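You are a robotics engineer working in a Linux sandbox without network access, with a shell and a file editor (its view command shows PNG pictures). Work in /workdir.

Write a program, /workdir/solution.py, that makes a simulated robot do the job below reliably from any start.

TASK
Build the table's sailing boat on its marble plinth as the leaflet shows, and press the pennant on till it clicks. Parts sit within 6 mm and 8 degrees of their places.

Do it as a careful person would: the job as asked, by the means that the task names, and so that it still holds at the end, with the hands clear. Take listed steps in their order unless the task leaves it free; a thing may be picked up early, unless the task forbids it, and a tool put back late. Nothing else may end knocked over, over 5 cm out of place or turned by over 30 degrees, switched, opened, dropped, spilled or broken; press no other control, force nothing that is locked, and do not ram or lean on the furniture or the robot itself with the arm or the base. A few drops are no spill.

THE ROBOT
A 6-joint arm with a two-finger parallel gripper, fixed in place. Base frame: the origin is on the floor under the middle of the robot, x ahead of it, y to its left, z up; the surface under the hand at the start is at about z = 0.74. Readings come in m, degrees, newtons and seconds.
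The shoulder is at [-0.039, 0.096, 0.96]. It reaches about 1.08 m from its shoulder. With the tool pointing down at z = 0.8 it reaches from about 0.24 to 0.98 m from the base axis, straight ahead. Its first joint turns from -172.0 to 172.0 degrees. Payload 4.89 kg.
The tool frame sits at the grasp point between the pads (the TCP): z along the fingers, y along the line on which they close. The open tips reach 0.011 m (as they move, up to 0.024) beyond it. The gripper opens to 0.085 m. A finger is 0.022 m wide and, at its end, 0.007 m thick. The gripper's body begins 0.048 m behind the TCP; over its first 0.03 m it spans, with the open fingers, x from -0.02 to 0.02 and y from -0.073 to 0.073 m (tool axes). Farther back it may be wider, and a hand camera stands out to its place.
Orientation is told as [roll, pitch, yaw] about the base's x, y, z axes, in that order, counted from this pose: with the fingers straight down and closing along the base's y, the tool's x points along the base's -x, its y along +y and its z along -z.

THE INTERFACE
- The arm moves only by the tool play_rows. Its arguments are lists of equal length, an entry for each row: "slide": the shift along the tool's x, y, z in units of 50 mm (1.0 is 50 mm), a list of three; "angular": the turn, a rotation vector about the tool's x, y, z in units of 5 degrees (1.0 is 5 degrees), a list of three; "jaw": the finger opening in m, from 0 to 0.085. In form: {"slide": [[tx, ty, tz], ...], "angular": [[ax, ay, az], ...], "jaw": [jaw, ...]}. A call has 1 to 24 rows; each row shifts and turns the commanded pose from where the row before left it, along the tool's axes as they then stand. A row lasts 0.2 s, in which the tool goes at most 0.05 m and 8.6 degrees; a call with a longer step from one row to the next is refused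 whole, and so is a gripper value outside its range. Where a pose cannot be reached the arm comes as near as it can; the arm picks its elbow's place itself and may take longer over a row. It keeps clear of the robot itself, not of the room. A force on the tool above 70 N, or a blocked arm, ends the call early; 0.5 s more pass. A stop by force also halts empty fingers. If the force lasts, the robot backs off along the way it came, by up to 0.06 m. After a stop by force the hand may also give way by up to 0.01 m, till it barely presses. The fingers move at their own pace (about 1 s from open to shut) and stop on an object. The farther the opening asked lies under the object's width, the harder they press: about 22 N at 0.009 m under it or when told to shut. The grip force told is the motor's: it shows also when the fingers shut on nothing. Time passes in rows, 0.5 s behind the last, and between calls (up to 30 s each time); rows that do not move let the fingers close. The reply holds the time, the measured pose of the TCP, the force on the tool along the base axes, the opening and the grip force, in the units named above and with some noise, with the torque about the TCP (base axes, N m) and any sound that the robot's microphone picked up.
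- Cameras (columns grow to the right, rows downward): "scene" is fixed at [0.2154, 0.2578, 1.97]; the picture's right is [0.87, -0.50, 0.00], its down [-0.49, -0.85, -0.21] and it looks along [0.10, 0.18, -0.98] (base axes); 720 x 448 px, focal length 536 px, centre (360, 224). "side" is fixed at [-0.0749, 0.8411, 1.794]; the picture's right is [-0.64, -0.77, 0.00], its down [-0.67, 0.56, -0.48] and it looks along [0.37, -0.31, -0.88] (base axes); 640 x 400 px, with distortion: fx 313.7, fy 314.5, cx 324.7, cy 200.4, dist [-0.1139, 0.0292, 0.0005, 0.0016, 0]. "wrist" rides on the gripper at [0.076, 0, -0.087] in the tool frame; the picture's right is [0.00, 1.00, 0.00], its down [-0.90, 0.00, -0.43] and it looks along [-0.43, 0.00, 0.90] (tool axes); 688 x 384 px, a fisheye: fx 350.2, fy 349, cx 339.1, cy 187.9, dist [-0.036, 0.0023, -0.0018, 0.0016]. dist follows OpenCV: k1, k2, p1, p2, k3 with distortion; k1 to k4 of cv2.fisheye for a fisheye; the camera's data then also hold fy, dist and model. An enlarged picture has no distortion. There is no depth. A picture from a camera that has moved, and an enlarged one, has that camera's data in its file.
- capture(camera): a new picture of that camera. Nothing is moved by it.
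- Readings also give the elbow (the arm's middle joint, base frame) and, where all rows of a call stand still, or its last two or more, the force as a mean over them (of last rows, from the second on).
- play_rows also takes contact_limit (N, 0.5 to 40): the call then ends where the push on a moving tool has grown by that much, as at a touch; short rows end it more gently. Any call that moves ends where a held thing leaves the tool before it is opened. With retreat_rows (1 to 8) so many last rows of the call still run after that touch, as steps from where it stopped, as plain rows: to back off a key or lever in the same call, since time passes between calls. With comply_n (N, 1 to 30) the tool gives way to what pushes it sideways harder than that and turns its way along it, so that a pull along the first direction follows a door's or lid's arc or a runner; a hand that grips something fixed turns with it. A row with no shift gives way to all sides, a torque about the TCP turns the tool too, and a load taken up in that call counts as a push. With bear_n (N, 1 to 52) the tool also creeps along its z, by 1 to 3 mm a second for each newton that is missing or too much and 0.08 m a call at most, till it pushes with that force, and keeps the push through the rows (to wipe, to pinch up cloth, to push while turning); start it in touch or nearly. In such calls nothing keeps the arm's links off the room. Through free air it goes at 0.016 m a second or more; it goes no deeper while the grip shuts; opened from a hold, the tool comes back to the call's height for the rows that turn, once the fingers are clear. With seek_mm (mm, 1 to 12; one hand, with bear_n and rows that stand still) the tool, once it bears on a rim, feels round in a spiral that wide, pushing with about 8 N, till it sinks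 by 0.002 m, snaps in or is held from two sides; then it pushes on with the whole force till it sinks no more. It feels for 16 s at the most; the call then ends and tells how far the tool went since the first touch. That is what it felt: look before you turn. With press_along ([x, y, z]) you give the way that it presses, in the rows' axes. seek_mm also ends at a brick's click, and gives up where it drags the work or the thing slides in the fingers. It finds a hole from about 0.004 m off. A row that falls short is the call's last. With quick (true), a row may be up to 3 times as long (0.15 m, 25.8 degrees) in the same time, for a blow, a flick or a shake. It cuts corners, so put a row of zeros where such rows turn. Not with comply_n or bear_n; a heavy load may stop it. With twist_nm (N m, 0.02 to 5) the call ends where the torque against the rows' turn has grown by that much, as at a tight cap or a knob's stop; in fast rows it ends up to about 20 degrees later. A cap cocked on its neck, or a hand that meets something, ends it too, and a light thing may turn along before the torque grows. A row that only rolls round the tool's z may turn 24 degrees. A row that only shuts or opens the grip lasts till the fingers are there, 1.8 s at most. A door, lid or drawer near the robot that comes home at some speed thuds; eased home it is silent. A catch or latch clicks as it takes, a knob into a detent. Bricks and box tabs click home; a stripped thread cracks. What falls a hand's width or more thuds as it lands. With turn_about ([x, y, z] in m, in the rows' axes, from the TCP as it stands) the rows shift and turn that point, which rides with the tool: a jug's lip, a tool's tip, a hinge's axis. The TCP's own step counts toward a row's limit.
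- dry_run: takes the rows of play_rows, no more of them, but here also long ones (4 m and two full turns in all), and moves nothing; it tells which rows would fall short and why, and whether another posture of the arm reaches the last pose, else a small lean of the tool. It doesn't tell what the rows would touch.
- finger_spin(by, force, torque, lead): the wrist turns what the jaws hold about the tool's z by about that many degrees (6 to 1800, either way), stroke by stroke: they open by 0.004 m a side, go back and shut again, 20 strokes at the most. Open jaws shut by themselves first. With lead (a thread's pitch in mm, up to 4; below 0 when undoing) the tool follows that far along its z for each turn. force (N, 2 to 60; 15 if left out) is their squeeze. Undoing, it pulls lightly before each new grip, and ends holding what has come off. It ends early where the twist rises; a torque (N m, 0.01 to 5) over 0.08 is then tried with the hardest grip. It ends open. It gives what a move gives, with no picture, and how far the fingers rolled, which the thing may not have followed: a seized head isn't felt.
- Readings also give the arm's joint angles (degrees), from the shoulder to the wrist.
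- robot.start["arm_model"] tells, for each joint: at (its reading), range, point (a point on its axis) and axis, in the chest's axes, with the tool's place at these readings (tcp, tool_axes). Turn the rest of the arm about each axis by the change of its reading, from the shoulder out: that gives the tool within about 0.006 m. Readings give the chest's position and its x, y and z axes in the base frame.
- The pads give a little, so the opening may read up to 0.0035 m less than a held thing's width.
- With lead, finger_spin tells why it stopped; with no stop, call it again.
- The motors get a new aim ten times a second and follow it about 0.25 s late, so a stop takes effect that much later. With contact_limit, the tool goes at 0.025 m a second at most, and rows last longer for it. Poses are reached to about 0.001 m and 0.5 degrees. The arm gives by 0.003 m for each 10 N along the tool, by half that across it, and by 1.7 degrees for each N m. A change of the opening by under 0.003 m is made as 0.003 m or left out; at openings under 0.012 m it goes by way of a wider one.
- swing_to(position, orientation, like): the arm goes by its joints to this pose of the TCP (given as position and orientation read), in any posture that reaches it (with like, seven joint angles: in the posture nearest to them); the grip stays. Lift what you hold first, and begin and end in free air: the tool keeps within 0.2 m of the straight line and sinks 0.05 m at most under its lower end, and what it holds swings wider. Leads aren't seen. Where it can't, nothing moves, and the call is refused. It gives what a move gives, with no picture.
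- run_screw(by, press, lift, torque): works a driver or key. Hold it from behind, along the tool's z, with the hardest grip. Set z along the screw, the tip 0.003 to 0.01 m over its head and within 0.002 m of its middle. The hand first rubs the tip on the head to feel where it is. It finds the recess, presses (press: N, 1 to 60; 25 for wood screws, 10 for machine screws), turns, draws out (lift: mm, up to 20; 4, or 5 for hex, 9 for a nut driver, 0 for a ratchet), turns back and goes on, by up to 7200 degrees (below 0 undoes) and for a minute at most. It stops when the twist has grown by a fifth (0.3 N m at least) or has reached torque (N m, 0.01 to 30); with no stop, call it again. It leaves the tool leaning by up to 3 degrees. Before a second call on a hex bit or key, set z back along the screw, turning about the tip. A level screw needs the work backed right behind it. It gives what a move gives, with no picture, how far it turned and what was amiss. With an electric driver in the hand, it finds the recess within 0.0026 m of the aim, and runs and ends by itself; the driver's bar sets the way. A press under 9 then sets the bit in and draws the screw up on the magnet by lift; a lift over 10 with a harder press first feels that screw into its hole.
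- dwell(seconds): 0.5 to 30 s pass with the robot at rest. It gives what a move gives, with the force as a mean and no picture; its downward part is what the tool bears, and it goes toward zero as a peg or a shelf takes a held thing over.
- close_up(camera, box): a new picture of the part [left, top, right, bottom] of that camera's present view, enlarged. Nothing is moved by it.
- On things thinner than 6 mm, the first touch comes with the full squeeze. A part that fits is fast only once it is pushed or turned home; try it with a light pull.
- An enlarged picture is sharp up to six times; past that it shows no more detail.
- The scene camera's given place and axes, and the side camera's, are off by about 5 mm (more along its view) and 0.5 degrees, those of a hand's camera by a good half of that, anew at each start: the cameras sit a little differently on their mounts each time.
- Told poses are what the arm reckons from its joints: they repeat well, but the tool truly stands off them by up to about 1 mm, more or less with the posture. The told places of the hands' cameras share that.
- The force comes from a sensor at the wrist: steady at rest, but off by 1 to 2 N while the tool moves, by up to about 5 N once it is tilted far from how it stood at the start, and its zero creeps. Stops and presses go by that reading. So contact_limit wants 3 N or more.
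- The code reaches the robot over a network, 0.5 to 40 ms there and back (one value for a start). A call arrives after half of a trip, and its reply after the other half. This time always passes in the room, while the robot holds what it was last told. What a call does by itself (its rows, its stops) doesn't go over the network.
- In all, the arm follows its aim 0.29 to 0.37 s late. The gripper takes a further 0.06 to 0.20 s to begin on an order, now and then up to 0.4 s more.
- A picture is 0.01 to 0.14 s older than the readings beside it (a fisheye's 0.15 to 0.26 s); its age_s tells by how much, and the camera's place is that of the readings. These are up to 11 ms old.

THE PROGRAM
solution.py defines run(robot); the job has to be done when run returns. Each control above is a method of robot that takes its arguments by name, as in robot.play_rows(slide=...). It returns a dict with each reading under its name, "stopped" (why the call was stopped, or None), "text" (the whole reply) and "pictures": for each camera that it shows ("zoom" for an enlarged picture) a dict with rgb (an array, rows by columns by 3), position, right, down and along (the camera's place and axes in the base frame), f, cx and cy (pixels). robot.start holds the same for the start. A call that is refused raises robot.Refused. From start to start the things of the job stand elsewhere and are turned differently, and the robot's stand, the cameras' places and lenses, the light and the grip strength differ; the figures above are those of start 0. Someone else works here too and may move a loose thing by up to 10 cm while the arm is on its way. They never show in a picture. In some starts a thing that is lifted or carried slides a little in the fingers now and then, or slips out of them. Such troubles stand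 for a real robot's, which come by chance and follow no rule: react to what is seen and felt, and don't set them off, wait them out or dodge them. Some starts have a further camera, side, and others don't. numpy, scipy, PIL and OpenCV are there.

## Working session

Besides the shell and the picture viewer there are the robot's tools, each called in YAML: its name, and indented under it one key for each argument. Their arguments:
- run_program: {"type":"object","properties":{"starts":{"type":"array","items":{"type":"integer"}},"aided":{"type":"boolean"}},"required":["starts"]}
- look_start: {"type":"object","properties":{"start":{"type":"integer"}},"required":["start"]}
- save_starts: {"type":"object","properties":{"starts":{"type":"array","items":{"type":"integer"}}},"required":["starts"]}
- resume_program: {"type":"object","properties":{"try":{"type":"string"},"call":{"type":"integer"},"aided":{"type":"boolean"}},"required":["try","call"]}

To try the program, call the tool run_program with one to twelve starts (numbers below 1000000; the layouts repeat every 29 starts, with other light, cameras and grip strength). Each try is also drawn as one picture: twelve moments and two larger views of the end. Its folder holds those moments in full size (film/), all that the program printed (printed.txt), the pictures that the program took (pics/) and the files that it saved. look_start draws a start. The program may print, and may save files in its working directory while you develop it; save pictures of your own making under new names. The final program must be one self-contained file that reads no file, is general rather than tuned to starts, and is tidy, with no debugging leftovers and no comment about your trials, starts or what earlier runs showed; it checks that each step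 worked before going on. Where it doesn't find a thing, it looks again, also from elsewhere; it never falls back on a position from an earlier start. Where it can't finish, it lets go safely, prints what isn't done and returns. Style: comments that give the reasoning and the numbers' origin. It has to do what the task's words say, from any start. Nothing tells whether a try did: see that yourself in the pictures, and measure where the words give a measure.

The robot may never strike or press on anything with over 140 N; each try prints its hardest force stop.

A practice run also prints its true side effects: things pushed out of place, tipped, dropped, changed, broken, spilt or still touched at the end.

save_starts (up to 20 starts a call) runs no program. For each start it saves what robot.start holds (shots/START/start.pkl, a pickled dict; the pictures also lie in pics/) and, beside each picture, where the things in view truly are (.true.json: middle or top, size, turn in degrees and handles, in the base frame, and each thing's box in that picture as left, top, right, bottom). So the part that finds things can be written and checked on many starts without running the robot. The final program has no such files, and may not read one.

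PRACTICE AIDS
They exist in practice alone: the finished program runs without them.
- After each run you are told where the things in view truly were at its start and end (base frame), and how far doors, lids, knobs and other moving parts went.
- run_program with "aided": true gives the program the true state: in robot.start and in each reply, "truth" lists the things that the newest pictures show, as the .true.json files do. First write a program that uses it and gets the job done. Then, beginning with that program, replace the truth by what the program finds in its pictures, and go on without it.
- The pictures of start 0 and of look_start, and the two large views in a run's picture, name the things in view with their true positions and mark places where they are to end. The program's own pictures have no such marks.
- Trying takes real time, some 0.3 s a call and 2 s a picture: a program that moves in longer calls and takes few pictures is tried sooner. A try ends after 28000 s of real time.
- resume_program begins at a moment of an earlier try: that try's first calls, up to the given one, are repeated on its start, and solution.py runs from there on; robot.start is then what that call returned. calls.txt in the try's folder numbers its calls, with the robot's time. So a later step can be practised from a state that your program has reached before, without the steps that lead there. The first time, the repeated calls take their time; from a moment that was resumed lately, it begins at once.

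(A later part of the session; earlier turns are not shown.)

```bash
cd /workdir; cat src/40_fit.py src/32_arm_model.py
```

```text
# --------------------------------------------------------------------------- fitting outlines

def tone(rgb):
    """Colours as two log ratios, which shadows hardly change, and a weakened brightness."""
    logs = np.log(np.asarray(rgb, np.float32) + 8)
    return np.stack([logs[..., 0] - logs[..., 1], logs[..., 2] - logs[..., 1],
                     0.35 * logs.mean(-1)], -1)


TONES = tone(list(PAINTS.values()))
PALE_WEIGHT = 0.4     # how much a border counts whose colours say nothing


class Picture:
    """An undistorted picture; `mount` is the pose of the camera as the robot tells it."""

    def __init__(self, data, tool=None, jaw=None):
        self.rgb = np.asarray(data["rgb"])[..., :3].astype(np.float32)
        axes = np.array([data["right"], data["down"], data["along"]], float).T
        self.mount = pose(data["position"], Rotation.from_matrix(axes).as_matrix())
        self.camera = self.mount
        self.focus = float(data["f"])
        # The told centre counts from the picture's corner, array indices from a pixel's middle.
        self.centre = np.array([data["cx"], data["cy"]], float) - 0.5
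        self.size = np.array(self.rgb.shape[1::-1])
        self.play = 0.0       # how far the camera may be from where it is thought to be
        self.hidden = np.zeros(self.rgb.shape[:2], bool)
        self.cloth = None     # the table's outline, for a camera that may look past it
        self.hand = [] if tool is None else [(hand_shape(round(jaw * 1000)), tool)]

    @property
    def eye(self):
        return self.camera[:3, 3]

    @cached_property
    def green(self):
        """The pixels that show the table's cloth."""
        tones = tone(cv2.blur(self.rgb, (3, 3)))
        return (tones[..., 0] < -0.08) & (tones[..., 1] < 0.02) & (tones[..., :2].sum(-1) < -0.25)

    def seen_from(self, camera):
        moved = copy.copy(self)
        moved.camera = camera
        return moved

    def reduced(self, scale):
        """The same picture with fewer pixels, and with its colour cast judged by the cloth."""
        small = copy.copy(self)
        small.rgb = cv2.resize(self.rgb, None, fx=scale, fy=scale, interpolation=cv2.INTER_AREA)
        small.size = np.array(small.rgb.shape[1::-1])
        small.hidden = cv2.resize(self.hidden.astype(np.float32), small.size,
                                  interpolation=cv2.INTER_AREA) > 0
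        small.focus, small.centre = self.focus * scale, (self.centre + 0.5) * scale - 0.5
        small.ceiling = np.full_like(small.rgb, 255)      # where each colour channel is cut off
        green = self.green & ~self.hidden
        if green.mean() > 0.03:       # shadows and glare are local, so the cloth nearby counts most
            cloth = cv2.resize(np.dstack([self.rgb * green[..., None], green]), (36, 36),
                               interpolation=cv2.INTER_AREA)
            cloth = cv2.GaussianBlur(cloth, (0, 0), 1.5) + 0.05 * cloth.mean((0, 1))
            balance = PAINTS["table"] / cv2.resize(cloth[..., :3] / cloth[..., 3:], small.size)
            small.rgb *= balance
            small.ceiling *= balance
        return small

    def project(self, points, camera=None):
        local = apply(inverse(self.camera if camera is None else camera), points)
        return local[..., :2] / np.maximum(local[..., 2:], 1e-4) * self.focus + self.centre

    def rays(self, pixels):
        flat = (np.asarray(pixels, float) - self.centre) / self.focus
        return unit(np.c_[flat, np.ones(len(flat))]) @ self.camera[:3, :3].T

    def at_height(self, pixels, height):
        """Where the rays through these pixels meet a level plane."""
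        rays = self.rays(pixels)
        return self.eye + rays * (height - self.eye[2]) / np.minimum(rays[:, 2:], -1e-3)

    def past_table(self, pixels):
        """Which of the pixels look past the table's edge, into a room of unknown colours."""
        if self.cloth is None:
            return np.zeros(len(pixels), bool)
        sides = ConvexHull(self.cloth).equations
        spots = self.at_height(pixels, TABLE)[:, :2]
        return np.any(spots @ sides[:, :2].T + sides[:, 2] > 0, axis=1)

    def contains(self, pixels, border=0):
        return np.all((pixels >= border) & (pixels <= self.size - 1 - border), axis=-1)

    def sample(self, pixels, image=None):
        """Colours at a two-dimensional array of pixel places."""
        return cv2.remap(self.rgb if image is None else image, pixels.astype(np.float32), None,
                         cv2.INTER_LINEAR, borderMode=cv2.BORDER_REPLICATE)

    def trace(self, pixels, bodies):
        return trace(self.eye, self.rays(pixels), bodies)


def trace(eye, rays, bodies):
    """What rays meet among (shape, place) pairs: the distance, the body, its solid, its paint."""
    reach = np.full(len(rays), np.inf)
    body, solid = np.full(len(rays), -1), np.zeros(len(rays), int)
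    paint = np.full(len(rays), PAINT["table"])
    for number, (shape, place) in enumerate(bodies):
        far, which = shape.cast(apply(inverse(place), eye), rays @ place[:3, :3])
        nearer = far < reach
        reach[nearer], body[nearer], solid[nearer] = far[nearer], number, which[nearer]
        paint[nearer] = shape.paints[which[nearer]]
    return reach, body, solid, paint


def in_sight(eye, points, bodies):
    """The share of the points that none of the bodies hides."""
    reach = trace(eye, unit(points - eye), bodies)[0]
    return float(np.mean(reach > np.linalg.norm(points - eye, axis=1) - 0.002))


class Outline:
    """Points on the visible paint borders of a shape, and where one picture shows them."""

    def __init__(self, picture, shape, place, others=(), count=500):
        self.picture = picture
        edges = shape.rim(apply(inverse(place), picture.eye))
        ends = apply(place, shape.corners[edges[:, :2]])
        in_front = np.all((ends - picture.eye) @ picture.camera[:3, 2] > 0.01, axis=1)
        edges, ends = edges[in_front], ends[in_front]
        flat = picture.project(ends)
        lengths = np.minimum(np.linalg.norm(flat[:, 1] - flat[:, 0], axis=1), 3000) + 1e-9
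        total = np.r_[0, np.cumsum(lengths)]
        marks = np.arange(1.0, total[-1], np.clip(total[-1] / (2 * count), 2.0, 8.0))
        index = np.searchsorted(total, marks) - 1
        share = ((marks - total[index]) / lengths[index])[:, None]
        edges, flat = edges[index], flat[index]
        points = shape.corners[edges[:, 0]] * (1 - share) + shape.corners[edges[:, 1]] * share
        pixels = picture.project(apply(place, points))
        normals = unit(flat[:, 1] - flat[:, 0])[:, ::-1] * (1, -1)

        # A ray to each side of a point tells whether it is in sight, and between which paints.
        keep = picture.contains(pixels, 4)
        keep[keep] = ~picture.hidden[tuple(pixels[keep].astype(int).T[::-1])]
        edges, share, points, pixels, normals = (
            array[keep] for array in (edges, share, points, pixels, normals))
        bodies = [(shape, place), *others, *picture.hand]
        sides = [picture.trace(pixels + 1.2 * sign * normals, bodies) for sign in (-1, 1)]
        own = [(body == 0) & (solid == edges[:, 4]) for _, body, solid, _ in sides]
        normals[own[1]] *= -1
        inside = shape.paints[edges[:, 4]]
        outside = np.where(own[1], sides[0][3], sides[1][3])
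        beyond = np.where(own[1], sides[0][0], sides[1][0])
        distance = np.linalg.norm(apply(place, points) - picture.eye, axis=1)
        contrast = TONES[outside] - TONES[inside]
        unknown = (outside == PAINT["table"]) & picture.past_table(pixels)
        if unknown.any():
            beside = (pixels + normals * (0.002 * picture.focus / distance)[:, None])[unknown]
            contrast[unknown] = tone(picture.sample(beside[None])[0]) - TONES[inside[unknown]]
        # Wood before wood shows only by its shading, and only where there is a gap behind it.
        faint = np.linalg.norm(contrast, axis=1) < 0.2
        keep = ((own[0] != own[1]) & (outside != PAINT["hand"])
                & (beyond > distance + np.where(faint, 0.004, -0.0012)))
        self.edges, self.share, self.points = edges[keep], share[keep], points[keep]
        self.pixels, self.normals = pixels[keep], normals[keep]
        self.contrast, self.faint = contrast[keep], faint[keep]
        self.scale = distance[keep] / picture.focus
        lengthwise = np.argmax(shape.high - shape.low)
        self.station = ((self.points - shape.low) / (shape.high - shape.low))[:, lengthwise]
        self.found = self.pixels
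        self.weight = np.zeros(len(self.points))

    def search(self, width):
        """Looks for each border up to `width` metres to either side of where it should be."""
        count = len(self.points)
        if count == 0:
            return self
        span = max(3.0, width / np.median(self.scale))
        step = max(0.5, span / 40)
        offsets = np.arange(-span - 3, span + 3.01, step)
        lines = self.pixels[:, None] + offsets[:, None] * self.normals[:, None]
        along = (self.normals[:, ::-1] * (1, -1))[:, None]
        colours = sum(self.picture.sample(lines + k * along) for k in (-1.5, 0, 1.5)) / 3
        colours = gaussian_filter1d(colours, max(1.0, 0.7 / step), axis=1, mode="nearest")
        lag = max(1, round(1.5 / step))
        change = tone(np.roll(colours, -lag, 1)) - tone(np.roll(colours, lag, 1))
        change[(np.abs(offsets) > span) | ~self.picture.contains(lines, 2)] = 0
        size = np.maximum(np.linalg.norm(self.contrast, axis=1), 0.2)
        match = np.einsum("nsc,nc->ns", change, self.contrast / size[:, None] ** 2)
        # Glare and deep shadow take a border's colours. Right at its place, any strong one will do.
        narrow = width <= 0.001
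        pale = self.faint | (narrow & (match.max(1) < 0.2))
        strong = np.where(self.faint, 0.2, 0.6)[:, None]
        match[pale] = (np.linalg.norm(change, axis=2) / strong)[pale]
        score = np.minimum(match, 0.35 + 0.3 * match) * (1 - 0.6 * (offsets / span) ** 2)
        rows, best = np.arange(count), np.clip(score.argmax(1), 2 * lag, len(offsets) - 2 * lag - 1)

        # Ratios shift a blurred border toward its dark side; the plain colours' slope does not.
        jump = unit(colours[rows, best + lag] - colours[rows, best - lag])
        slope = np.einsum("nsc,nc->ns", np.gradient(colours, axis=1), jump)
        peak = np.where(np.abs(np.arange(len(offsets)) - best[:, None]) <= lag, slope, -1).argmax(1)
        peak = np.clip(peak, 1, len(offsets) - 2)
        before, top, after = (slope[rows, peak + k] for k in (-1, 0, 1))
        fine = np.clip((after - before) / np.maximum(2 * (2 * top - before - after), 1e-6), -1, 1)
        self.found = self.pixels + (offsets[peak] + fine * step)[:, None] * self.normals
        self.weight = np.clip((match[rows, best] - 0.1) / 0.25, 0, 1)
        self.weight[pale] *= PALE_WEIGHT * narrow
        return self

    def across(self):
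        """For each point, how nearly its border runs across the main run of the clear ones."""
        normals = self.normals[~self.faint]
        return (self.normals @ np.linalg.eigh(normals.T @ normals)[1][:, 0]) ** 2

    def misfit(self, place, camera=None):
        """How far, in metres, each point lies off its border with the shape at this place."""
        pixels = self.picture.project(apply(place, self.points), camera)
        return np.sum((pixels - self.found) * self.normals, axis=1) * self.scale


def refine(outlines, misfits, step, spread, width):
    """Robust least squares: the step that makes `misfits(step)` small, given its prior spread."""
    weight = np.concatenate([outline.weight for outline in outlines])
    tolerance = np.maximum(width / 5, np.concatenate([outline.scale for outline in outlines]) / 2)
    # Neighbouring points err alike, so eight of them count as one reading, good to 0.1 mm at best.
    weight = weight / 8 / np.maximum(tolerance, 1e-4) ** 2
    for _ in range(3):
        misfit = misfits(step)
        slopes = np.array([misfits(step + 1e-6 * way) - misfit for way in np.eye(len(step))]) / 1e-6
        weighted = slopes * weight / (1 + (misfit / tolerance) ** 2) ** 2
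        step = step - np.linalg.solve(weighted @ slopes.T + np.diag(spread ** -2.0),
                                      weighted @ misfit + step / spread ** 2)
    return step


def narrowing(width):
    """Search widths from the given one down to 0.6 mm; the first is used twice, to get near."""
    return np.r_[width, np.geomspace(width, 0.0006, 1 + int(np.ceil(np.log2(width / 0.0006))))]


def spreads(shift, swing):
    """Six standard deviations, from millimetres and degrees."""
    return np.r_[np.broadcast_to(shift, 3) / 1000, np.radians(np.broadcast_to(swing, 3))]


GOOD_FIT = 0.45       # true fits bear out 0.6 to 0.95 of an outline, false ones under 0.35
MUCH_DOUBT = 0.6      # more than this says that a thing is not where it was fitted


class Fit(namedtuple("Fit", "place support doubt")):
    """A fitted place, with how far the pictures speak for it and against it (each 0 to 1)."""

    @property
    def merit(self):
        return self.support - self.doubt

    @property
    def sound(self):
        return self.support > GOOD_FIT and self.doubt < MUCH_DOUBT


def fit(pictures, shape, place, spread, others=(), width=0.004, frame=None):
    """Moves a shape till its outline lies on the borders in the pictures.

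    `spread` tells how far it may be expected to move, along and about the axes of `frame` (the
    base axes at the shape's middle, if none is given).
    """
    frame = pose(apply(place, shape.middle)) if frame is None else frame
    local = inverse(frame) @ place
    step = np.zeros(8)        # the last two numbers shift a camera within its play

    def unpack(trial):
        return frame @ nudge(trial) @ local, [
            picture.camera @ pose(np.r_[trial[6:], 0] * picture.play) for picture in pictures]

    def misfits(trial):
        moved, cameras = unpack(trial)
        return np.concatenate([one.misfit(moved, camera) for one, camera in zip(outlines, cameras)])

    for reach in narrowing(width):
        place, cameras = unpack(step)
        outlines = [Outline(picture.seen_from(camera), shape, place, others).search(reach)
                    for picture, camera in zip(pictures, cameras)]
        step = refine(outlines, misfits, step, np.r_[spread, 1, 1], reach)
    return Fit(unpack(step)[0], *judge(outlines, misfits(step)))


def judge(outlines, misfit):
    """The shares of the clear outline points that were found where they belong, and were not.

    A handful of points proves nothing either way. Long sides match wherever a thing lies along
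    them, and the wheel's rim however it is turned. So the doubt is also taken among the few
    borders that run across the long sides, and in either end of the shape alone.
    """
    clear = np.concatenate([~outline.faint for outline in outlines])
    scale = np.concatenate([outline.scale for outline in outlines])
    weight = np.concatenate([outline.weight for outline in outlines])
    found = weight * (np.abs(misfit) < np.maximum(0.0004, scale))
    missing = np.maximum(0, 1 - found / PALE_WEIGHT)
    across = np.concatenate([outline.across() for outline in outlines])
    station = np.concatenate([outline.station for outline in outlines])
    groups = clear * np.array([clear, 2 * across, station < 1 / 3, station > 2 / 3])
    return found @ clear / (clear.sum() + 10), np.max(groups @ missing / (groups.sum(1) + 10))


def calibrate(pictures, bodies, camera_spread, body_spread=None):
    """Finds how a camera truly sits on its mount, from its pictures of well-known shapes.

    With `body_spread`, the first body's place is refined too. Returns the camera's correction
    and that body's fit.
    """
    shape, start = bodies[0]
    frame = pose(apply(start, shape.middle))
    # Each picture may be off by a little of its own, as the arm's told poses are.
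    spread = np.r_[camera_spread, spreads(1e-6, 1e-6) if body_spread is None else body_spread,
                   np.tile(spreads(0.3, 0.04), len(pictures))]
    step = np.zeros(len(spread))

    def unpack(trial):
        correction, move, *own = map(nudge, trial.reshape(-1, 6))
        places = [frame @ move @ inverse(frame) @ start] + [place for _, place in bodies[1:]]
        return places, [picture.mount @ correction @ one for picture, one in zip(pictures, own)]

    def misfits(trial):
        places, cameras = unpack(trial)
        return np.concatenate([outline.misfit(places[body], cameras[view])
                               for outline, (view, body) in zip(outlines, pairs)])

    pairs = list(np.ndindex(len(pictures), len(bodies)))
    for reach in narrowing(0.016):
        places, cameras = unpack(step)
        moved = [(body[0], place) for body, place in zip(bodies, places)]
        for picture, camera in zip(pictures, cameras):
            picture.camera = camera
        outlines = [Outline(pictures[view], *moved[body], moved[:body] + moved[body + 1:])
                    .search(reach) for view, body in pairs]
        step = refine(outlines, misfits, step, spread, reach)
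    return nudge(step[:6]), Fit(unpack(step)[0][0], *judge(outlines, misfits(step)))


# The arm's sizes, from the axes and points in robot.start["arm_model"].
SHOULDER = np.array([0.06, 0.0, 0.96])
UPPER_ARM, FOREARM, WRIST_OUT, WRIST_ON, WRIST_TO_TCP = 0.425, 0.392, 0.134, 0.1, 0.2421
# The hand's camera in the tool frame, as the task gives it; the columns are right, down, along.
CAMERA = pose((0.076, 0, -0.087)) @ turn("y", -25.5) @ turn("z", 90)
LINK_RADII = np.array([0.085, 0.07, 0.075, 0.055, 0.06, 0.06, 0.044])     # read off pictures
LINK_BALLS = (3, 10, 3, 12, 6, 5, 9)
CAP = 0.04        # the wrist's three motor housings stand out backward from their joints
# The joints' ranges with a reserve. The elbow and the wrist also keep away from their stretched
# postures, in which a short row would need a long swing. The first two joints are limited by
# the robot's body behind the shoulder, whose extent was mapped with dry_run.
JOINT_LOW = np.array([-88, -30, 14, -50, 25, -171])
JOINT_HIGH = np.array([118, 105, 155, 255, 146, 171])


def joints_for(tool):
    """The six joint angles for a pose of the TCP, in the elbow-up posture; None if out of reach."""
    along = tool[:3, 2]
    wrist = tool[:3, 3] - WRIST_TO_TCP * along - SHOULDER
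    out = np.hypot(wrist[0], wrist[1])
    if out < WRIST_OUT + 0.05:
        return None
    base = np.arctan2(wrist[1], wrist[0]) - np.arcsin(WRIST_OUT / out)
    ahead = np.array([np.cos(base), np.sin(base), 0.0])
    sideways = np.arcsin(np.clip(along[0] * ahead[1] - along[1] * ahead[0], -1, 1))
    pitch = np.arctan2(-along @ ahead, -along[2])
    reach = wrist @ ahead - WRIST_ON * np.cos(pitch)
    rise = wrist[2] + WRIST_ON * np.sin(pitch)
    cosine = (reach ** 2 + rise ** 2 - UPPER_ARM ** 2 - FOREARM ** 2) / (2 * UPPER_ARM * FOREARM)
    if abs(cosine) > 1:
        return None
    elbow = np.arccos(cosine)
    lift = np.arctan2(reach, rise) - np.arctan2(np.sin(elbow), UPPER_ARM / FOREARM + cosine)
    rest = np.sin(pitch) * UP - np.cos(pitch) * ahead
    roll = np.arctan2(-tool[:3, 1] @ rest, tool[:3, 0] @ rest)
    joints = np.degrees([base, lift, elbow, lift + elbow - pitch, np.pi / 2 + sideways, roll])
    if joints[0] > 108 + 3.6 * joints[1]:     # turned left and leaning back, the arm meets the body
        return None
    return joints if np.all((joints >= JOINT_LOW) & (joints <= JOINT_HIGH)) else None


def posture(joints):
    """The pose of the TCP, and the two ends of each link's middle line, from shoulder to hand."""
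    base, lift, elbow, bend, swivel, roll = np.radians(joints)
    ahead = np.array([np.cos(base), np.sin(base), 0.0])
    left = np.array([-ahead[1], ahead[0], 0.0])
    pitch = lift + elbow - bend
    onward = np.cos(pitch) * ahead - np.sin(pitch) * UP
    down = -np.cos(pitch) * UP - np.sin(pitch) * ahead
    along = down * np.sin(swivel) + left * np.cos(swivel)
    across = left * np.sin(swivel) - down * np.cos(swivel)
    axes = np.array([np.sin(roll) * across - np.cos(roll) * onward,
                     np.cos(roll) * across + np.sin(roll) * onward, along]).T
    knee = SHOULDER + UPPER_ARM * (np.sin(lift) * ahead + np.cos(lift) * UP)
    cuff = knee + FOREARM * (np.sin(lift + elbow) * ahead + np.cos(lift + elbow) * UP)
    wrist = cuff + WRIST_OUT * left + WRIST_ON * onward
    out = WRIST_OUT * left
    links = np.array([(SHOULDER, SHOULDER + out), (SHOULDER + out, knee + out), (knee + out, knee),
                      (knee, cuff), (cuff - CAP * left, cuff + out),
                      (cuff + out - CAP * onward, wrist),
                      (wrist - CAP * along, wrist + 0.135 * along)])
    return pose(wrist + WRIST_TO_TCP * along, axes), links


def arm_balls(links):
    """The arm as balls along its links: their middles and radii, from shoulder to hand."""
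    link = np.repeat(np.arange(len(LINK_BALLS)), LINK_BALLS)
    share = np.concatenate([np.linspace(0, 1, count) for count in LINK_BALLS])[:, None]
    return links[link, 0] * (1 - share) + links[link, 1] * share, LINK_RADII[link]


TIP_BOXES = 3         # the first boxes below make up the fingertip, which is known exactly
BOX_DOUBT = np.array([0, 0, 0, 1, 2, 2, 3, 3, 3]) / 1000


@lru_cache(maxsize=None)
def hand_boxes(jaw_mm):
    """Boxes round the hand in the tool frame: their middles and half sizes, for the side y > 0."""
    half, tip = jaw_mm / 2, finger_reach(jaw_mm / 1000) * 1000
    spans = np.array([
        [(-11, 11), (half, half + 7.5), (tip - 38, tip)],           # the pad
        [(-8, 8), (half, half + 11), (tip - 38, tip - 7)],          # its backing, in two steps
        [(-8, 8), (half, half + 16), (tip - 38, tip - 15)],
        [(-14, 14), (half, half + 24), (tip - 52, tip - 28)],       # the knuckles
        [(-20, 20), (min(half, half / 2 + 6), half + 31), (tip - 72, tip - 38)],
        [(-20, 20), (-64, 64), (-102, -48)],                        # the palm and the links
        [(60, 104), (-17, 17), (-122, -77)],                        # the camera
        [(30, 75), (-8, 8), (-146, -100)],                          # its bracket
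        [(-58, -30), (-18, 18), (-137, -83)],                       # the box at the back
    ], float) / 1000
    return spans.mean(2), np.ptp(spans, axis=2) / 2
```

```bash
cd /workdir; cat src/70_eyes.py src/75_scout.py
```

```text
# --------------------------------------------------------------------------- taking pictures

SKY = TABLE + 0.22            # above the tallest mast in its block
FOLDED = (3, 95, 98, 90)      # joints two to five for a hand drawn in, 0.35 m over the table
WOODEN = [PAINT[paint] for paint in ("wood", "pine", "brass", "orange")]


def some(points, count=40):
    """An even sample of a cloud."""
    return points[::max(1, len(points) // count)]


def cheapest(options, extra):
    """Of (cost, option) pairs, the option that is cheapest with its extra cost; or None.

    The extra costs take long to work out, so they are asked for only while they can matter.
    """
    best = np.inf, None
    for cost, option in sorted(options, key=lambda pair: pair[0]):
        if cost >= best[0]:
            break
        best = min(best, (cost + extra(option), option), key=lambda pair: pair[0])
    return best[1]


def plainly_seen(eye, points, screens, behind):
    """The share of the points that no screen hides, and that have no wood behind them."""
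    rays = unit(points - eye)
    free = trace(eye, rays, screens)[0] > np.linalg.norm(points - eye, axis=1) - 0.002
    return float(np.mean(free & ~np.isin(trace(eye, rays, behind)[3], WOODEN)))


class Eyes:
    """Takes pictures, and brings the arm to where a camera sees what is wanted."""

    def __init__(self, arm, world):
        self.arm, self.world = arm, world
        self.lenses = arm.robot.start["pictures"]
        self.wrist_fix = np.eye(4)        # how the hand's camera sits off its told pose
        self.scene = Picture(self.lenses["scene"])        # keeps the scene camera's true pose
        self.scene.hidden = arm_mask(self.scene, arm.joints)
        self.table_pixels = None
        self.outline_table(self.scene)

    def outline_table(self, picture):
        self.table_pixels = table_outline(picture)
        self.world.cloth = picture.at_height(self.table_pixels, TABLE)[:, :2].astype(np.float32)

    def from_above(self, data):
        picture = Picture(data, self.arm.tool, self.arm.width).seen_from(self.scene.camera)
        picture.hidden = arm_mask(picture, self.arm.joints)
        return picture

    def overview(self, new_outline=False):
        """A picture of the scene camera, in which all but the table top is masked."""
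        self.arm.rest()
        picture = self.from_above(self.arm.robot.capture(camera="scene")["pictures"]["scene"])
        picture.hand += self.arm.carried(self.arm.tool)
        if new_outline:
            self.outline_table(picture)
        table = cv2.fillConvexPoly(np.zeros(picture.hidden.shape, np.uint8), self.table_pixels, 1)
        picture.hidden |= table == 0
        return picture

    def aside_poses(self):
        """Two poses that keep the arm out of the scene camera's way, the nearer one first."""
        moments = cv2.moments(self.world.cloth)
        x, y = np.array([moments["m10"], moments["m01"]]) / moments["m00"] - SHOULDER[:2]
        now = self.arm.joints
        # The hand stands 15 degrees left of the upper arm, so it comes 60 degrees to either side.
        bases = np.degrees(np.arctan2(y, x)) + (-80, 45)
        bases = np.clip(bases, JOINT_LOW[0] + 1, JOINT_HIGH[0] - 1)
        return [posture([base, *FOLDED, np.clip(now[5], -160, 160)])[0]
                for base in sorted(bases, key=lambda base: abs(base - now[0]))]

    def enlarge(self, camera, pixels, border):
        """The data of an enlarged, square picture round some pixels of a camera's view."""
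        size = np.array(self.lenses[camera]["rgb"].shape[1::-1])
        pixels = np.clip(pixels, 0, size)
        half = np.ptp(pixels, axis=0).max() / 2 + border
        half = np.clip(half, size.max() / 12, size.min() / 2 - 1)       # sixfold is the sharpest
        middle = np.clip((pixels.min(0) + pixels.max(0)) / 2, half + 0.5, size - half - 0.5)
        corners = np.r_[middle - half, middle + half].tolist()
        self.arm.rest()
        return self.arm.robot.close_up(camera=camera, box=corners)["pictures"]["zoom"]

    def close_up(self, points, margin=0.01):
        """An enlarged picture from the hand of the points, as far as its camera sees them."""
        lens = self.lenses["wrist"]
        local = apply(inverse(self.arm.tool @ CAMERA), points)
        off_axis = np.arctan2(np.hypot(local[:, 0], local[:, 1]), local[:, 2])[:, None]
        pixels = unit(local[:, :2]) * lens["f"] * off_axis * (1 + lens["dist"][0] * off_axis ** 2)
        data = self.enlarge("wrist", pixels + (lens["cx"], lens["cy"]),
                            margin * lens["f"] / np.median(local[:, 2]))
        picture = Picture(data, self.arm.tool, self.arm.width)
        picture.cloth = self.world.cloth
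        return picture.seen_from(picture.mount @ self.wrist_fix)

    def close_up_from_above(self, points):
        picture = self.from_above(self.enlarge("scene", self.scene.project(points), 15))
        picture.play = 0.002      # its pose was found at the table's level, and the arm errs too
        return picture

    def move(self, options, extra, gap, floor=TABLE):
        """Goes to the cheapest of some (cost, tool pose) pairs that leaves the given gap."""
        arm, room = self.arm, Room(self.world.bodies(), floor)
        jaw, load = arm.width if arm.part else OPEN, arm.load
        reachable = [(cost + 0.5 * travel(arm.joints, joints), (tool, joints))
                     for cost, tool in options if (joints := joints_for(tool)) is not None]
        best = cheapest(reachable, lambda option: extra(*option)
                        if room.gap(option[1], jaw, load) > gap else np.inf)
        if best is None:
            raise Trouble("the arm finds no place to look from")
        arm.go(room, best[0])

    def view(self, points, others, margin=0.01, headings=None, lean=0, floor=TABLE):
        """Goes to where the hand's camera sees the points past the other bodies, and looks.

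        The look is to have one of the `headings`, and the hand about the given `lean`; the camera
        looks 25.5 degrees flatter than the hand leans.
        """
        middle = (points.min(0) + points.max(0)) / 2
        # The picture spans 31 degrees to each side, and the fingers reach 0.13 m past the camera.
        distance = max(0.19, 2.0 * (np.linalg.norm(points - middle, axis=1).max() + margin))
        hand = hand_shape(round((self.arm.width if self.arm.part else OPEN) * 1000))
        options = []
        for yaw, tilt, more in product(range(0, 360, 15), (-15, 0, 15, 30), (0, 0.05, 0.12, 0.2)):
            astray = np.abs((yaw - np.array(headings or yaw) + 180) % 360 - 180).min()
            options.append(((astray + abs(tilt - lean)) / 40 + more / 0.1,
                            pose(middle) @ turn("z", yaw) @ turn("y", 180 - tilt)
                            @ pose(-apply(CAMERA, (0, 0, distance + more)))))

        def hidden(tool, _):
            eye = apply(tool, CAMERA[:3, 3])
            screens = [*others, (hand, tool), *self.arm.carried(tool)]
            return (5 - 4 * in_sight(eye, some(points), screens)
                    - plainly_seen(eye, some(points), [], others))

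        self.move(options, hidden, 0.028, floor)
        picture = self.close_up(points, margin)
        picture.hand += self.arm.carried(self.arm.tool)
        return picture

    def view_berth(self, hover, mouth, carrier):
        """A picture from beside a berth, of the held part and of the hole or peg it is to meet.

        Right over the berth the part would hide the hole, and wood does not show before wood.
        """
        arm, bodies = self.arm, self.world.bodies()
        hand, others = hand_shape(round(arm.width * 1000)), self.world.bodies([carrier])
        load = arm.load
        heights = apply(hover, load)[:, 2]
        foot = some(load[heights < heights.min() + 0.02])

        def unclear(tool, _):
            camera = tool @ CAMERA
            local = apply(inverse(camera), mouth)
            framed = np.mean(np.all(np.abs(local[:, :2]) < local[:, 2:] * (0.8, 0.5), axis=1))
            screens = [*others, (hand, tool), *arm.carried(tool)]
            return 0.3 * (2 - plainly_seen(camera[:3, 3], apply(tool, foot), [], bodies)
                          - framed * plainly_seen(camera[:3, 3], some(mouth), screens, others))

        self.move([(up + out, shifted(hover, out * turn("z", yaw)[:3, 0] + up * UP))
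                   for up, out, yaw in product((0, 0.02, 0.05, 0.1, 0.16), (0.03, 0.05, 0.08, 0.12),
                                               range(0, 360, 30))], unclear, 0.012)
        return self.close_up(np.vstack([apply(arm.tool, load), mouth]))

    def view_held(self):
        """Pictures of the held part from both cameras.

        The hand's camera sees a flat part edge on, and cannot tell how far it has slid or swung
        between the pads. So the hand leans aside till the scene camera sees the part's side.
        It stays well over the table, and each new call looks from a new angle.
        """
        arm, bodies, eye = self.arm, self.world.bodies(), self.scene.eye
        hand, load = hand_shape(round(arm.width * 1000)), some(arm.load, 80)

        def unclear(tool, joints):
            points = apply(tool, load)
            rays = unit(points - eye)
            middles, radii = arm_cover(joints)
            passes = np.linalg.norm(np.cross(middles - eye, rays[:, None]), axis=2)
            on_cloth = [cv2.pointPolygonTest(self.table_pixels, pixel, True) > 15
                        for pixel in self.scene.project(points).tolist()]
            share = np.mean(np.all(passes > radii, axis=1) & on_cloth)
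            return 2 - (1.5 * share * plainly_seen(eye, points, [(hand, tool)], bodies)
                        + 0.5 * plainly_seen(apply(tool, CAMERA[:3, 3]), points, [], bodies))

        options = []
        for x, y, z, yaw, lean in product((-0.2, -0.1, 0, 0.1, 0.2), (-0.2, -0.1, 0, 0.1, 0.2),
                                          (0.16, 0.26), range(0, 360, 30), (-60, -45, 45, 60)):
            tool = (pose(self.world.places["plinth"][:3, 3] + (x, y, z))
                    @ turn("z", yaw) @ turn("x", 180 + lean))
            if difference(tool, arm.tool)[1] > 40:
                edgewise = 1 - abs(tool[:3, 1] @ unit(tool[:3, 3] - eye))
                near_edge = max(0, 0.25 - self.world.on_cloth(tool[:3, 3]))
                options.append((edgewise + 5 * near_edge, tool))
        self.move(options, unclear, 0.025)
        points = apply(arm.tool, arm.load)
        return [self.close_up(points), self.close_up_from_above(points)]


# --------------------------------------------------------------------------- finding things

PRESENT = 0.15        # a thing scores 0.25 to 0.75 where it is, and under 0.15 elsewhere
LOOSE_PARTS = ("hull", "cabin", "lifebuoy", "rudder", "wheel")
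ASLANT = (55, 125, 235, 305)      # headings, from the bow, that show a part's lean both ways


def yaw_step(shape):
    return 6 if shape.radius > 0.08 else 15


def lying(name, shift, yaw):
    """The spreads for a thing on a flat. A part may rock by 1 mm; the plinth and blocks cannot."""
    rise = 1.0 if name in STEPS else 0.05
    tilt = np.degrees(rise / 1000 / SHAPES[name].radius)
    return spreads((shift, shift, rise / 2), (tilt, tilt, yaw))


def best_of(fits, enough=np.inf):
    """The best of some fits; the rest is not worked out once one is good enough."""
    best = None
    for one in fits:
        if best is None or one.merit > best.merit + 0.05:       # the earlier ones are likelier
            best = one
        if best.merit > enough:
            break
    return best


class Scout:
    """Finds the things, and keeps their places in the world up to date."""

    def __init__(self, eyes):
        self.eyes, self.arm, self.world = eyes, eyes.arm, eyes.world

    def company(self, name):
        """A thing's shape with all that rides on it, and the other bodies."""
        return self.world.assembly(name), self.world.bodies(self.world.family(name))

    def candidates(self, picture, name, count=3):
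        """The likeliest places of a thing in a wide picture, the best one first."""
        shape, others = self.company(name)
        evidence = Evidence(picture, others, shape.radius, picture.eye[2] - TABLE)
        found = []
        for pixel in evidence.spots(shape, 6):
            # A part that has fallen may lie on top of whatever is known to stand there.
            reach = evidence.picture.trace([pixel], others if name in STEPS else [])[0][0]
            flat = max(TABLE, picture.eye[2] + reach * evidence.picture.rays([pixel])[0, 2])
            middle = flat + apply(RESTS[name][0], shape.middle)[2]
            x, y, _ = evidence.picture.at_height([pixel], middle)[0]
            found += evidence.search(shape, RESTS[name], np.array([x, y, flat]),
                                     0.6 * shape.radius, yaw_step(shape))
        if shape.radius < 0.08:
            return leading(found, shape, count, apart=180)
        fits = [fit([picture], shape, place, spreads((10, 10, 0.1), (0.01, 0.01, 5)), others, 0.016)
                for place in leading(found, shape, count)]
        fits.sort(key=lambda one: -one.support - evidence.presence(shape, one.place)[0])
        return [one.place for one in fits]

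    def best_fit(self, pictures, evidences, shape, others, found, spread):
        """Fits the leading guesses; returns the best place, or None if none is borne out."""
        best = 0.0, None
        for guess in leading(found, shape, 5):
            one = fit(pictures, shape, guess, spread, others, min(0.012, shape.radius / 6))
            presence = np.mean([evidence.presence(shape, one.place)[0] for evidence in evidences])
            # Glare, or wood behind wood, lowers the presence; a fine outline makes up for that.
            merit = one.support + presence
            if one.sound and (presence > PRESENT or merit > 0.85) and merit > best[0]:
                best = merit, one.place
        return best[1]

    def identify(self, name, guess):
        """Looks at a likely place from close by: does the thing lie there, and how?"""
        shape, others = self.company(name)
        self.world.set(name, guess)
        points, spot = apply(guess, shape.cloud), apply(guess, shape.middle)
        pictures, evidences = [], []

        def look(*how):
            pictures.append(self.eyes.view(points, others, *how))
            distance = np.linalg.norm(spot - pictures[-1].eye)
            evidences.append(Evidence(pictures[-1], others, shape.radius, distance))

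        look(0.03)
        ground = self.world.ground(spot + 0.005 * UP, self.world.family(name))
        found = evidences[0].search(shape, RESTS[name], ground, 0.03, yaw_step(shape))
        place = self.best_fit(pictures, evidences, shape, others, found, lying(name, 5, 8))
        if place is None and name in STEPS and evidences[0].shows_paint(shape):
            # It may lean on something or lie on it; a second side tells how high it is.
            look(0.04, [heading(pictures[0].camera) - 90 + side for side in (-110, 110)], 15)
            found = search_in_space(evidences, shape, spot + 0.015 * UP, 0.04)
            place = self.best_fit(pictures, evidences, shape, others, found, spreads(6, 15))
        if place is not None:
            self.world.set(name, place)
        return place is not None

    def wide_pictures(self):
        """Ever new pictures of the table: with the arm on either side, then from the hand."""
        for aside in self.eyes.aside_poses():
            self.arm.go(Room(self.world.bodies()), aside)
            yield self.eyes.overview()
        for x, y in product((0, -0.3, 0.3), (0, -0.2, 0.2)):
            patch = box((x - 0.13, x + 0.13), (y - 0.1, y + 0.1), (0,))
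            points = apply(self.world.places["plinth"], patch)
            yield self.eyes.view(points, self.world.bodies(), 0.04)

    def find(self, name, first=()):
        """Looks for a thing in the given pictures, then in new ones, till it is identified."""
        tried = []
        for picture in chain(first, self.wide_pictures()):
            for guess in self.candidates(picture, name):
                spot = apply(guess, SHAPES[name].middle)
                if sum(np.linalg.norm(spot - other) < 0.015 for other in tried) < 2:
                    tried.append(spot)
                    if self.identify(name, guess):
                        return
        raise Hopeless(f"the {name} is nowhere to be seen")

    def refit(self, name, pictures, width=0.004, rises=(0,)):
        """Fits a thing where it is thought to be, and notes its place if the fit is sound."""
        shape, place, others = SHAPES[name], self.world.places[name], self.world.bodies([name])
        if self.world.berths[name] and name != "hull":        # it can only rock in its hole
            swing = np.degrees(0.002 / min(shape.radius, 0.06))
            spread, frame = spreads((1, 1, 2 if len(rises) > 1 else 1), swing), place
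        else:
            spread, frame = lying(name, 2, 3), None
        guesses = (shifted(place, rise * UP) for rise in rises)
        best = best_of((fit(pictures, shape, guess, spread, others, width, frame)
                        for guess in guesses), 0.45)
        if best.sound:
            self.world.set(name, best.place)
        return best

    def measure(self, name, sides=1, width=0.004):
        """Refits a thing in new views. It may sit higher or lower on its peg than was thought."""
        place, others = self.world.places[name], self.world.bodies([name])
        points = apply(place, SHAPES[name].cloud)
        headings, pictures = [heading(place) + yaw for yaw in ASLANT], []
        for _ in range(sides):
            pictures.append(self.eyes.view(points, others, 0.012, headings, 15))
            used = heading(pictures[-1].camera) - 90
            headings = [one for one in headings if np.cos(np.radians(one - used)) < 0.1]
        rises = (0, 0.005, 0.01, -0.005, 0.016) if self.world.berths[name] else (0,)
        return self.refit(name, pictures, width, rises).sound

    def confirm(self, name):
        """Makes sure how a part stands. All else is aimed from the hull, so it gets two views."""
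        if not self.measure(name, 2 if name == "hull" else 1):
            self.relocate(name)

    def relocate(self, name):
        """Finds a thing that a picture did not show as expected: first from two other sides."""
        if self.measure(name, 2, 0.008):
            return
        # It may have been moved together with what it rides on.
        base, stayed = name, self.world.places[name]
        while self.world.berths[base]:
            base = self.world.berths[base].carrier
        if base != name:
            if not self.measure(base, 2, 0.008):
                self.find(base)
            moved = difference(stayed, self.world.places[name])[0] > 0.002
            if moved and self.measure(name, 2, 0.008):
                return
        if not self.identify(name, stayed):
            self.find(name)

    def refresh(self):
        """Checks in an overview that nothing has been moved, and finds what has."""
        picture = self.eyes.overview()
        evidence = Evidence(picture, [(SHAPES["leaflet"], self.world.places["leaflet"])], 0.02, 1.0)
        loose = [name for name, berth in self.world.berths.items()
                 if not berth and name != "leaflet"]
        for name in loose:
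            shape, others = self.company(name)
            place = self.world.places[name]
            score, seen = evidence.presence(shape, place)
            seen *= in_sight(picture.eye, some(apply(place, shape.cloud)), others)
            if seen > 0.7 and score < PRESENT and not self.measure(name):
                self.find(name, [picture])

    def roughly(self, name, guess, picture, others):
        """A large thing's place to a few millimetres, before the hand's camera is calibrated."""
        shape, spot = SHAPES[name], guess[:3, 3]
        evidence = Evidence(picture, others, shape.radius, np.linalg.norm(spot - picture.eye))
        best = leading(evidence.search(shape, RESTS[name], spot, 0.04, yaw_step(shape)), shape, 1)
        return fit([picture], shape, best[0], lying(name, 8, 5), others, 0.012).place

    def look_into_block(self, guess):
        """Tells which block stands at a place, and which way round, by the parts that it holds."""
        plain = SHAPES["sail block"]
        others = self.world.bodies(SPARE_X)
        room_taken = apply(guess, box(*zip(plain.low, (*plain.high[:2], SKY - TABLE))))
        outward = min((heading(guess) + yaw for yaw in (90, 270)),
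                      key=lambda yaw: -turn("z", yaw)[:2, 0] @ guess[:2, 3])
        picture = self.eyes.view(room_taken, [], 0.02, [outward], 15, SKY)
        place = self.roughly("sail block", guess, picture, others)
        evidence = Evidence(picture, [*others, (plain, place)], 0.05,
                            np.linalg.norm(place[:3, 3] - picture.eye))

        def merit(option):
            return np.mean([evidence.presence(SHAPES[part], option[1] @ berth.offset, 4)[0]
                            for part, berth in STOWED.items() if berth.carrier == option[0]])

        *_, second, best = sorted(product(SPARE_X, (place, place @ turn("z", 180))), key=merit)
        if merit(best) - merit(second) < 0.2:         # the true one leads by 0.4 or more
            raise Trouble("a block is not where the overview showed it")
        return *best, picture

    def calibrate_wrist(self):
        """Finds how the hand's camera sits, and the plinth's exact place, from four sides."""
        shape, others = self.company("plinth")
        guess = self.world.places["plinth"]
        first = self.eyes.view(apply(guess, shape.cloud), others, 0.03)
        place = self.roughly("plinth", guess, first, others)
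        points = apply(place, shape.cloud)
        pictures = [self.eyes.view(points, others, 0.015, [heading(place) + yaw], lean)
                    for yaw, lean in ((60, 15), (120, -15), (240, 15), (300, -15))]
        # The task gives about 3 mm and 0.3 degrees for the camera, and 1 mm for the arm.
        fix, plinth = calibrate(pictures, [(shape, place)], spreads(3, 0.4), lying("plinth", 6, 2))
        if plinth.support < 0.6:      # views that agree bear out 0.85 of the outline or more
            raise Trouble("the views of the plinth do not agree")
        self.eyes.wrist_fix = fix
        # The name plate and the thick peg tell the bow from the stern.
        either = [fit(pictures, shape, place, spreads(0.2, 0.05), others, 0.001)
                  for place in (plinth.place, plinth.place @ turn("z", 180))]
        self.world.set("plinth", max(either, key=lambda one: one.support).place)

    def survey(self, aside):
        """Finds everything on the table. The hand stays high till the masts are known."""
        world, eyes = self.world, self.eyes
        self.arm.go(Room(world.bodies(), SKY), aside)
        world.places.clear()
        world.berths.clear()
        overview = eyes.overview(new_outline=True)
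        for name in ("leaflet", "plinth", *SPARE_X, "hull"):
            world.set(name, self.candidates(overview, name)[0])
        rough = dict(world.places)

        blocks = [self.look_into_block(rough[name]) for name in SPARE_X]
        if blocks[0][0] == blocks[1][0]:
            raise Trouble("the two blocks cannot be told apart")
        for block, place, _ in blocks:
            world.set(block, place)
        for part, berth in STOWED.items():
            world.set(part, world.place_of(berth))
        self.calibrate_wrist()
        for block, _, picture in blocks:
            for name in world.family(block):
                self.refit(name, [picture.seen_from(picture.mount @ eyes.wrist_fix)], 0.008)

        # The plinth and the blocks are now known well enough to tell how the scene camera hangs.
        anchors = [(SHAPES[name], world.places[name]) for name in ("plinth", *SPARE_X)]
        overview.mount = shifted(overview.camera, (world.places["plinth"] - rough["plinth"])[:3, 3])
        calibrate([overview], anchors, spreads(15, 0.7))
        eyes.scene.camera = overview.camera
        for name in ("leaflet", *LOOSE_PARTS):
            world.set(name, self.candidates(overview, name)[0])
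        for name in LOOSE_PARTS:
            self.find(name, [overview])
```

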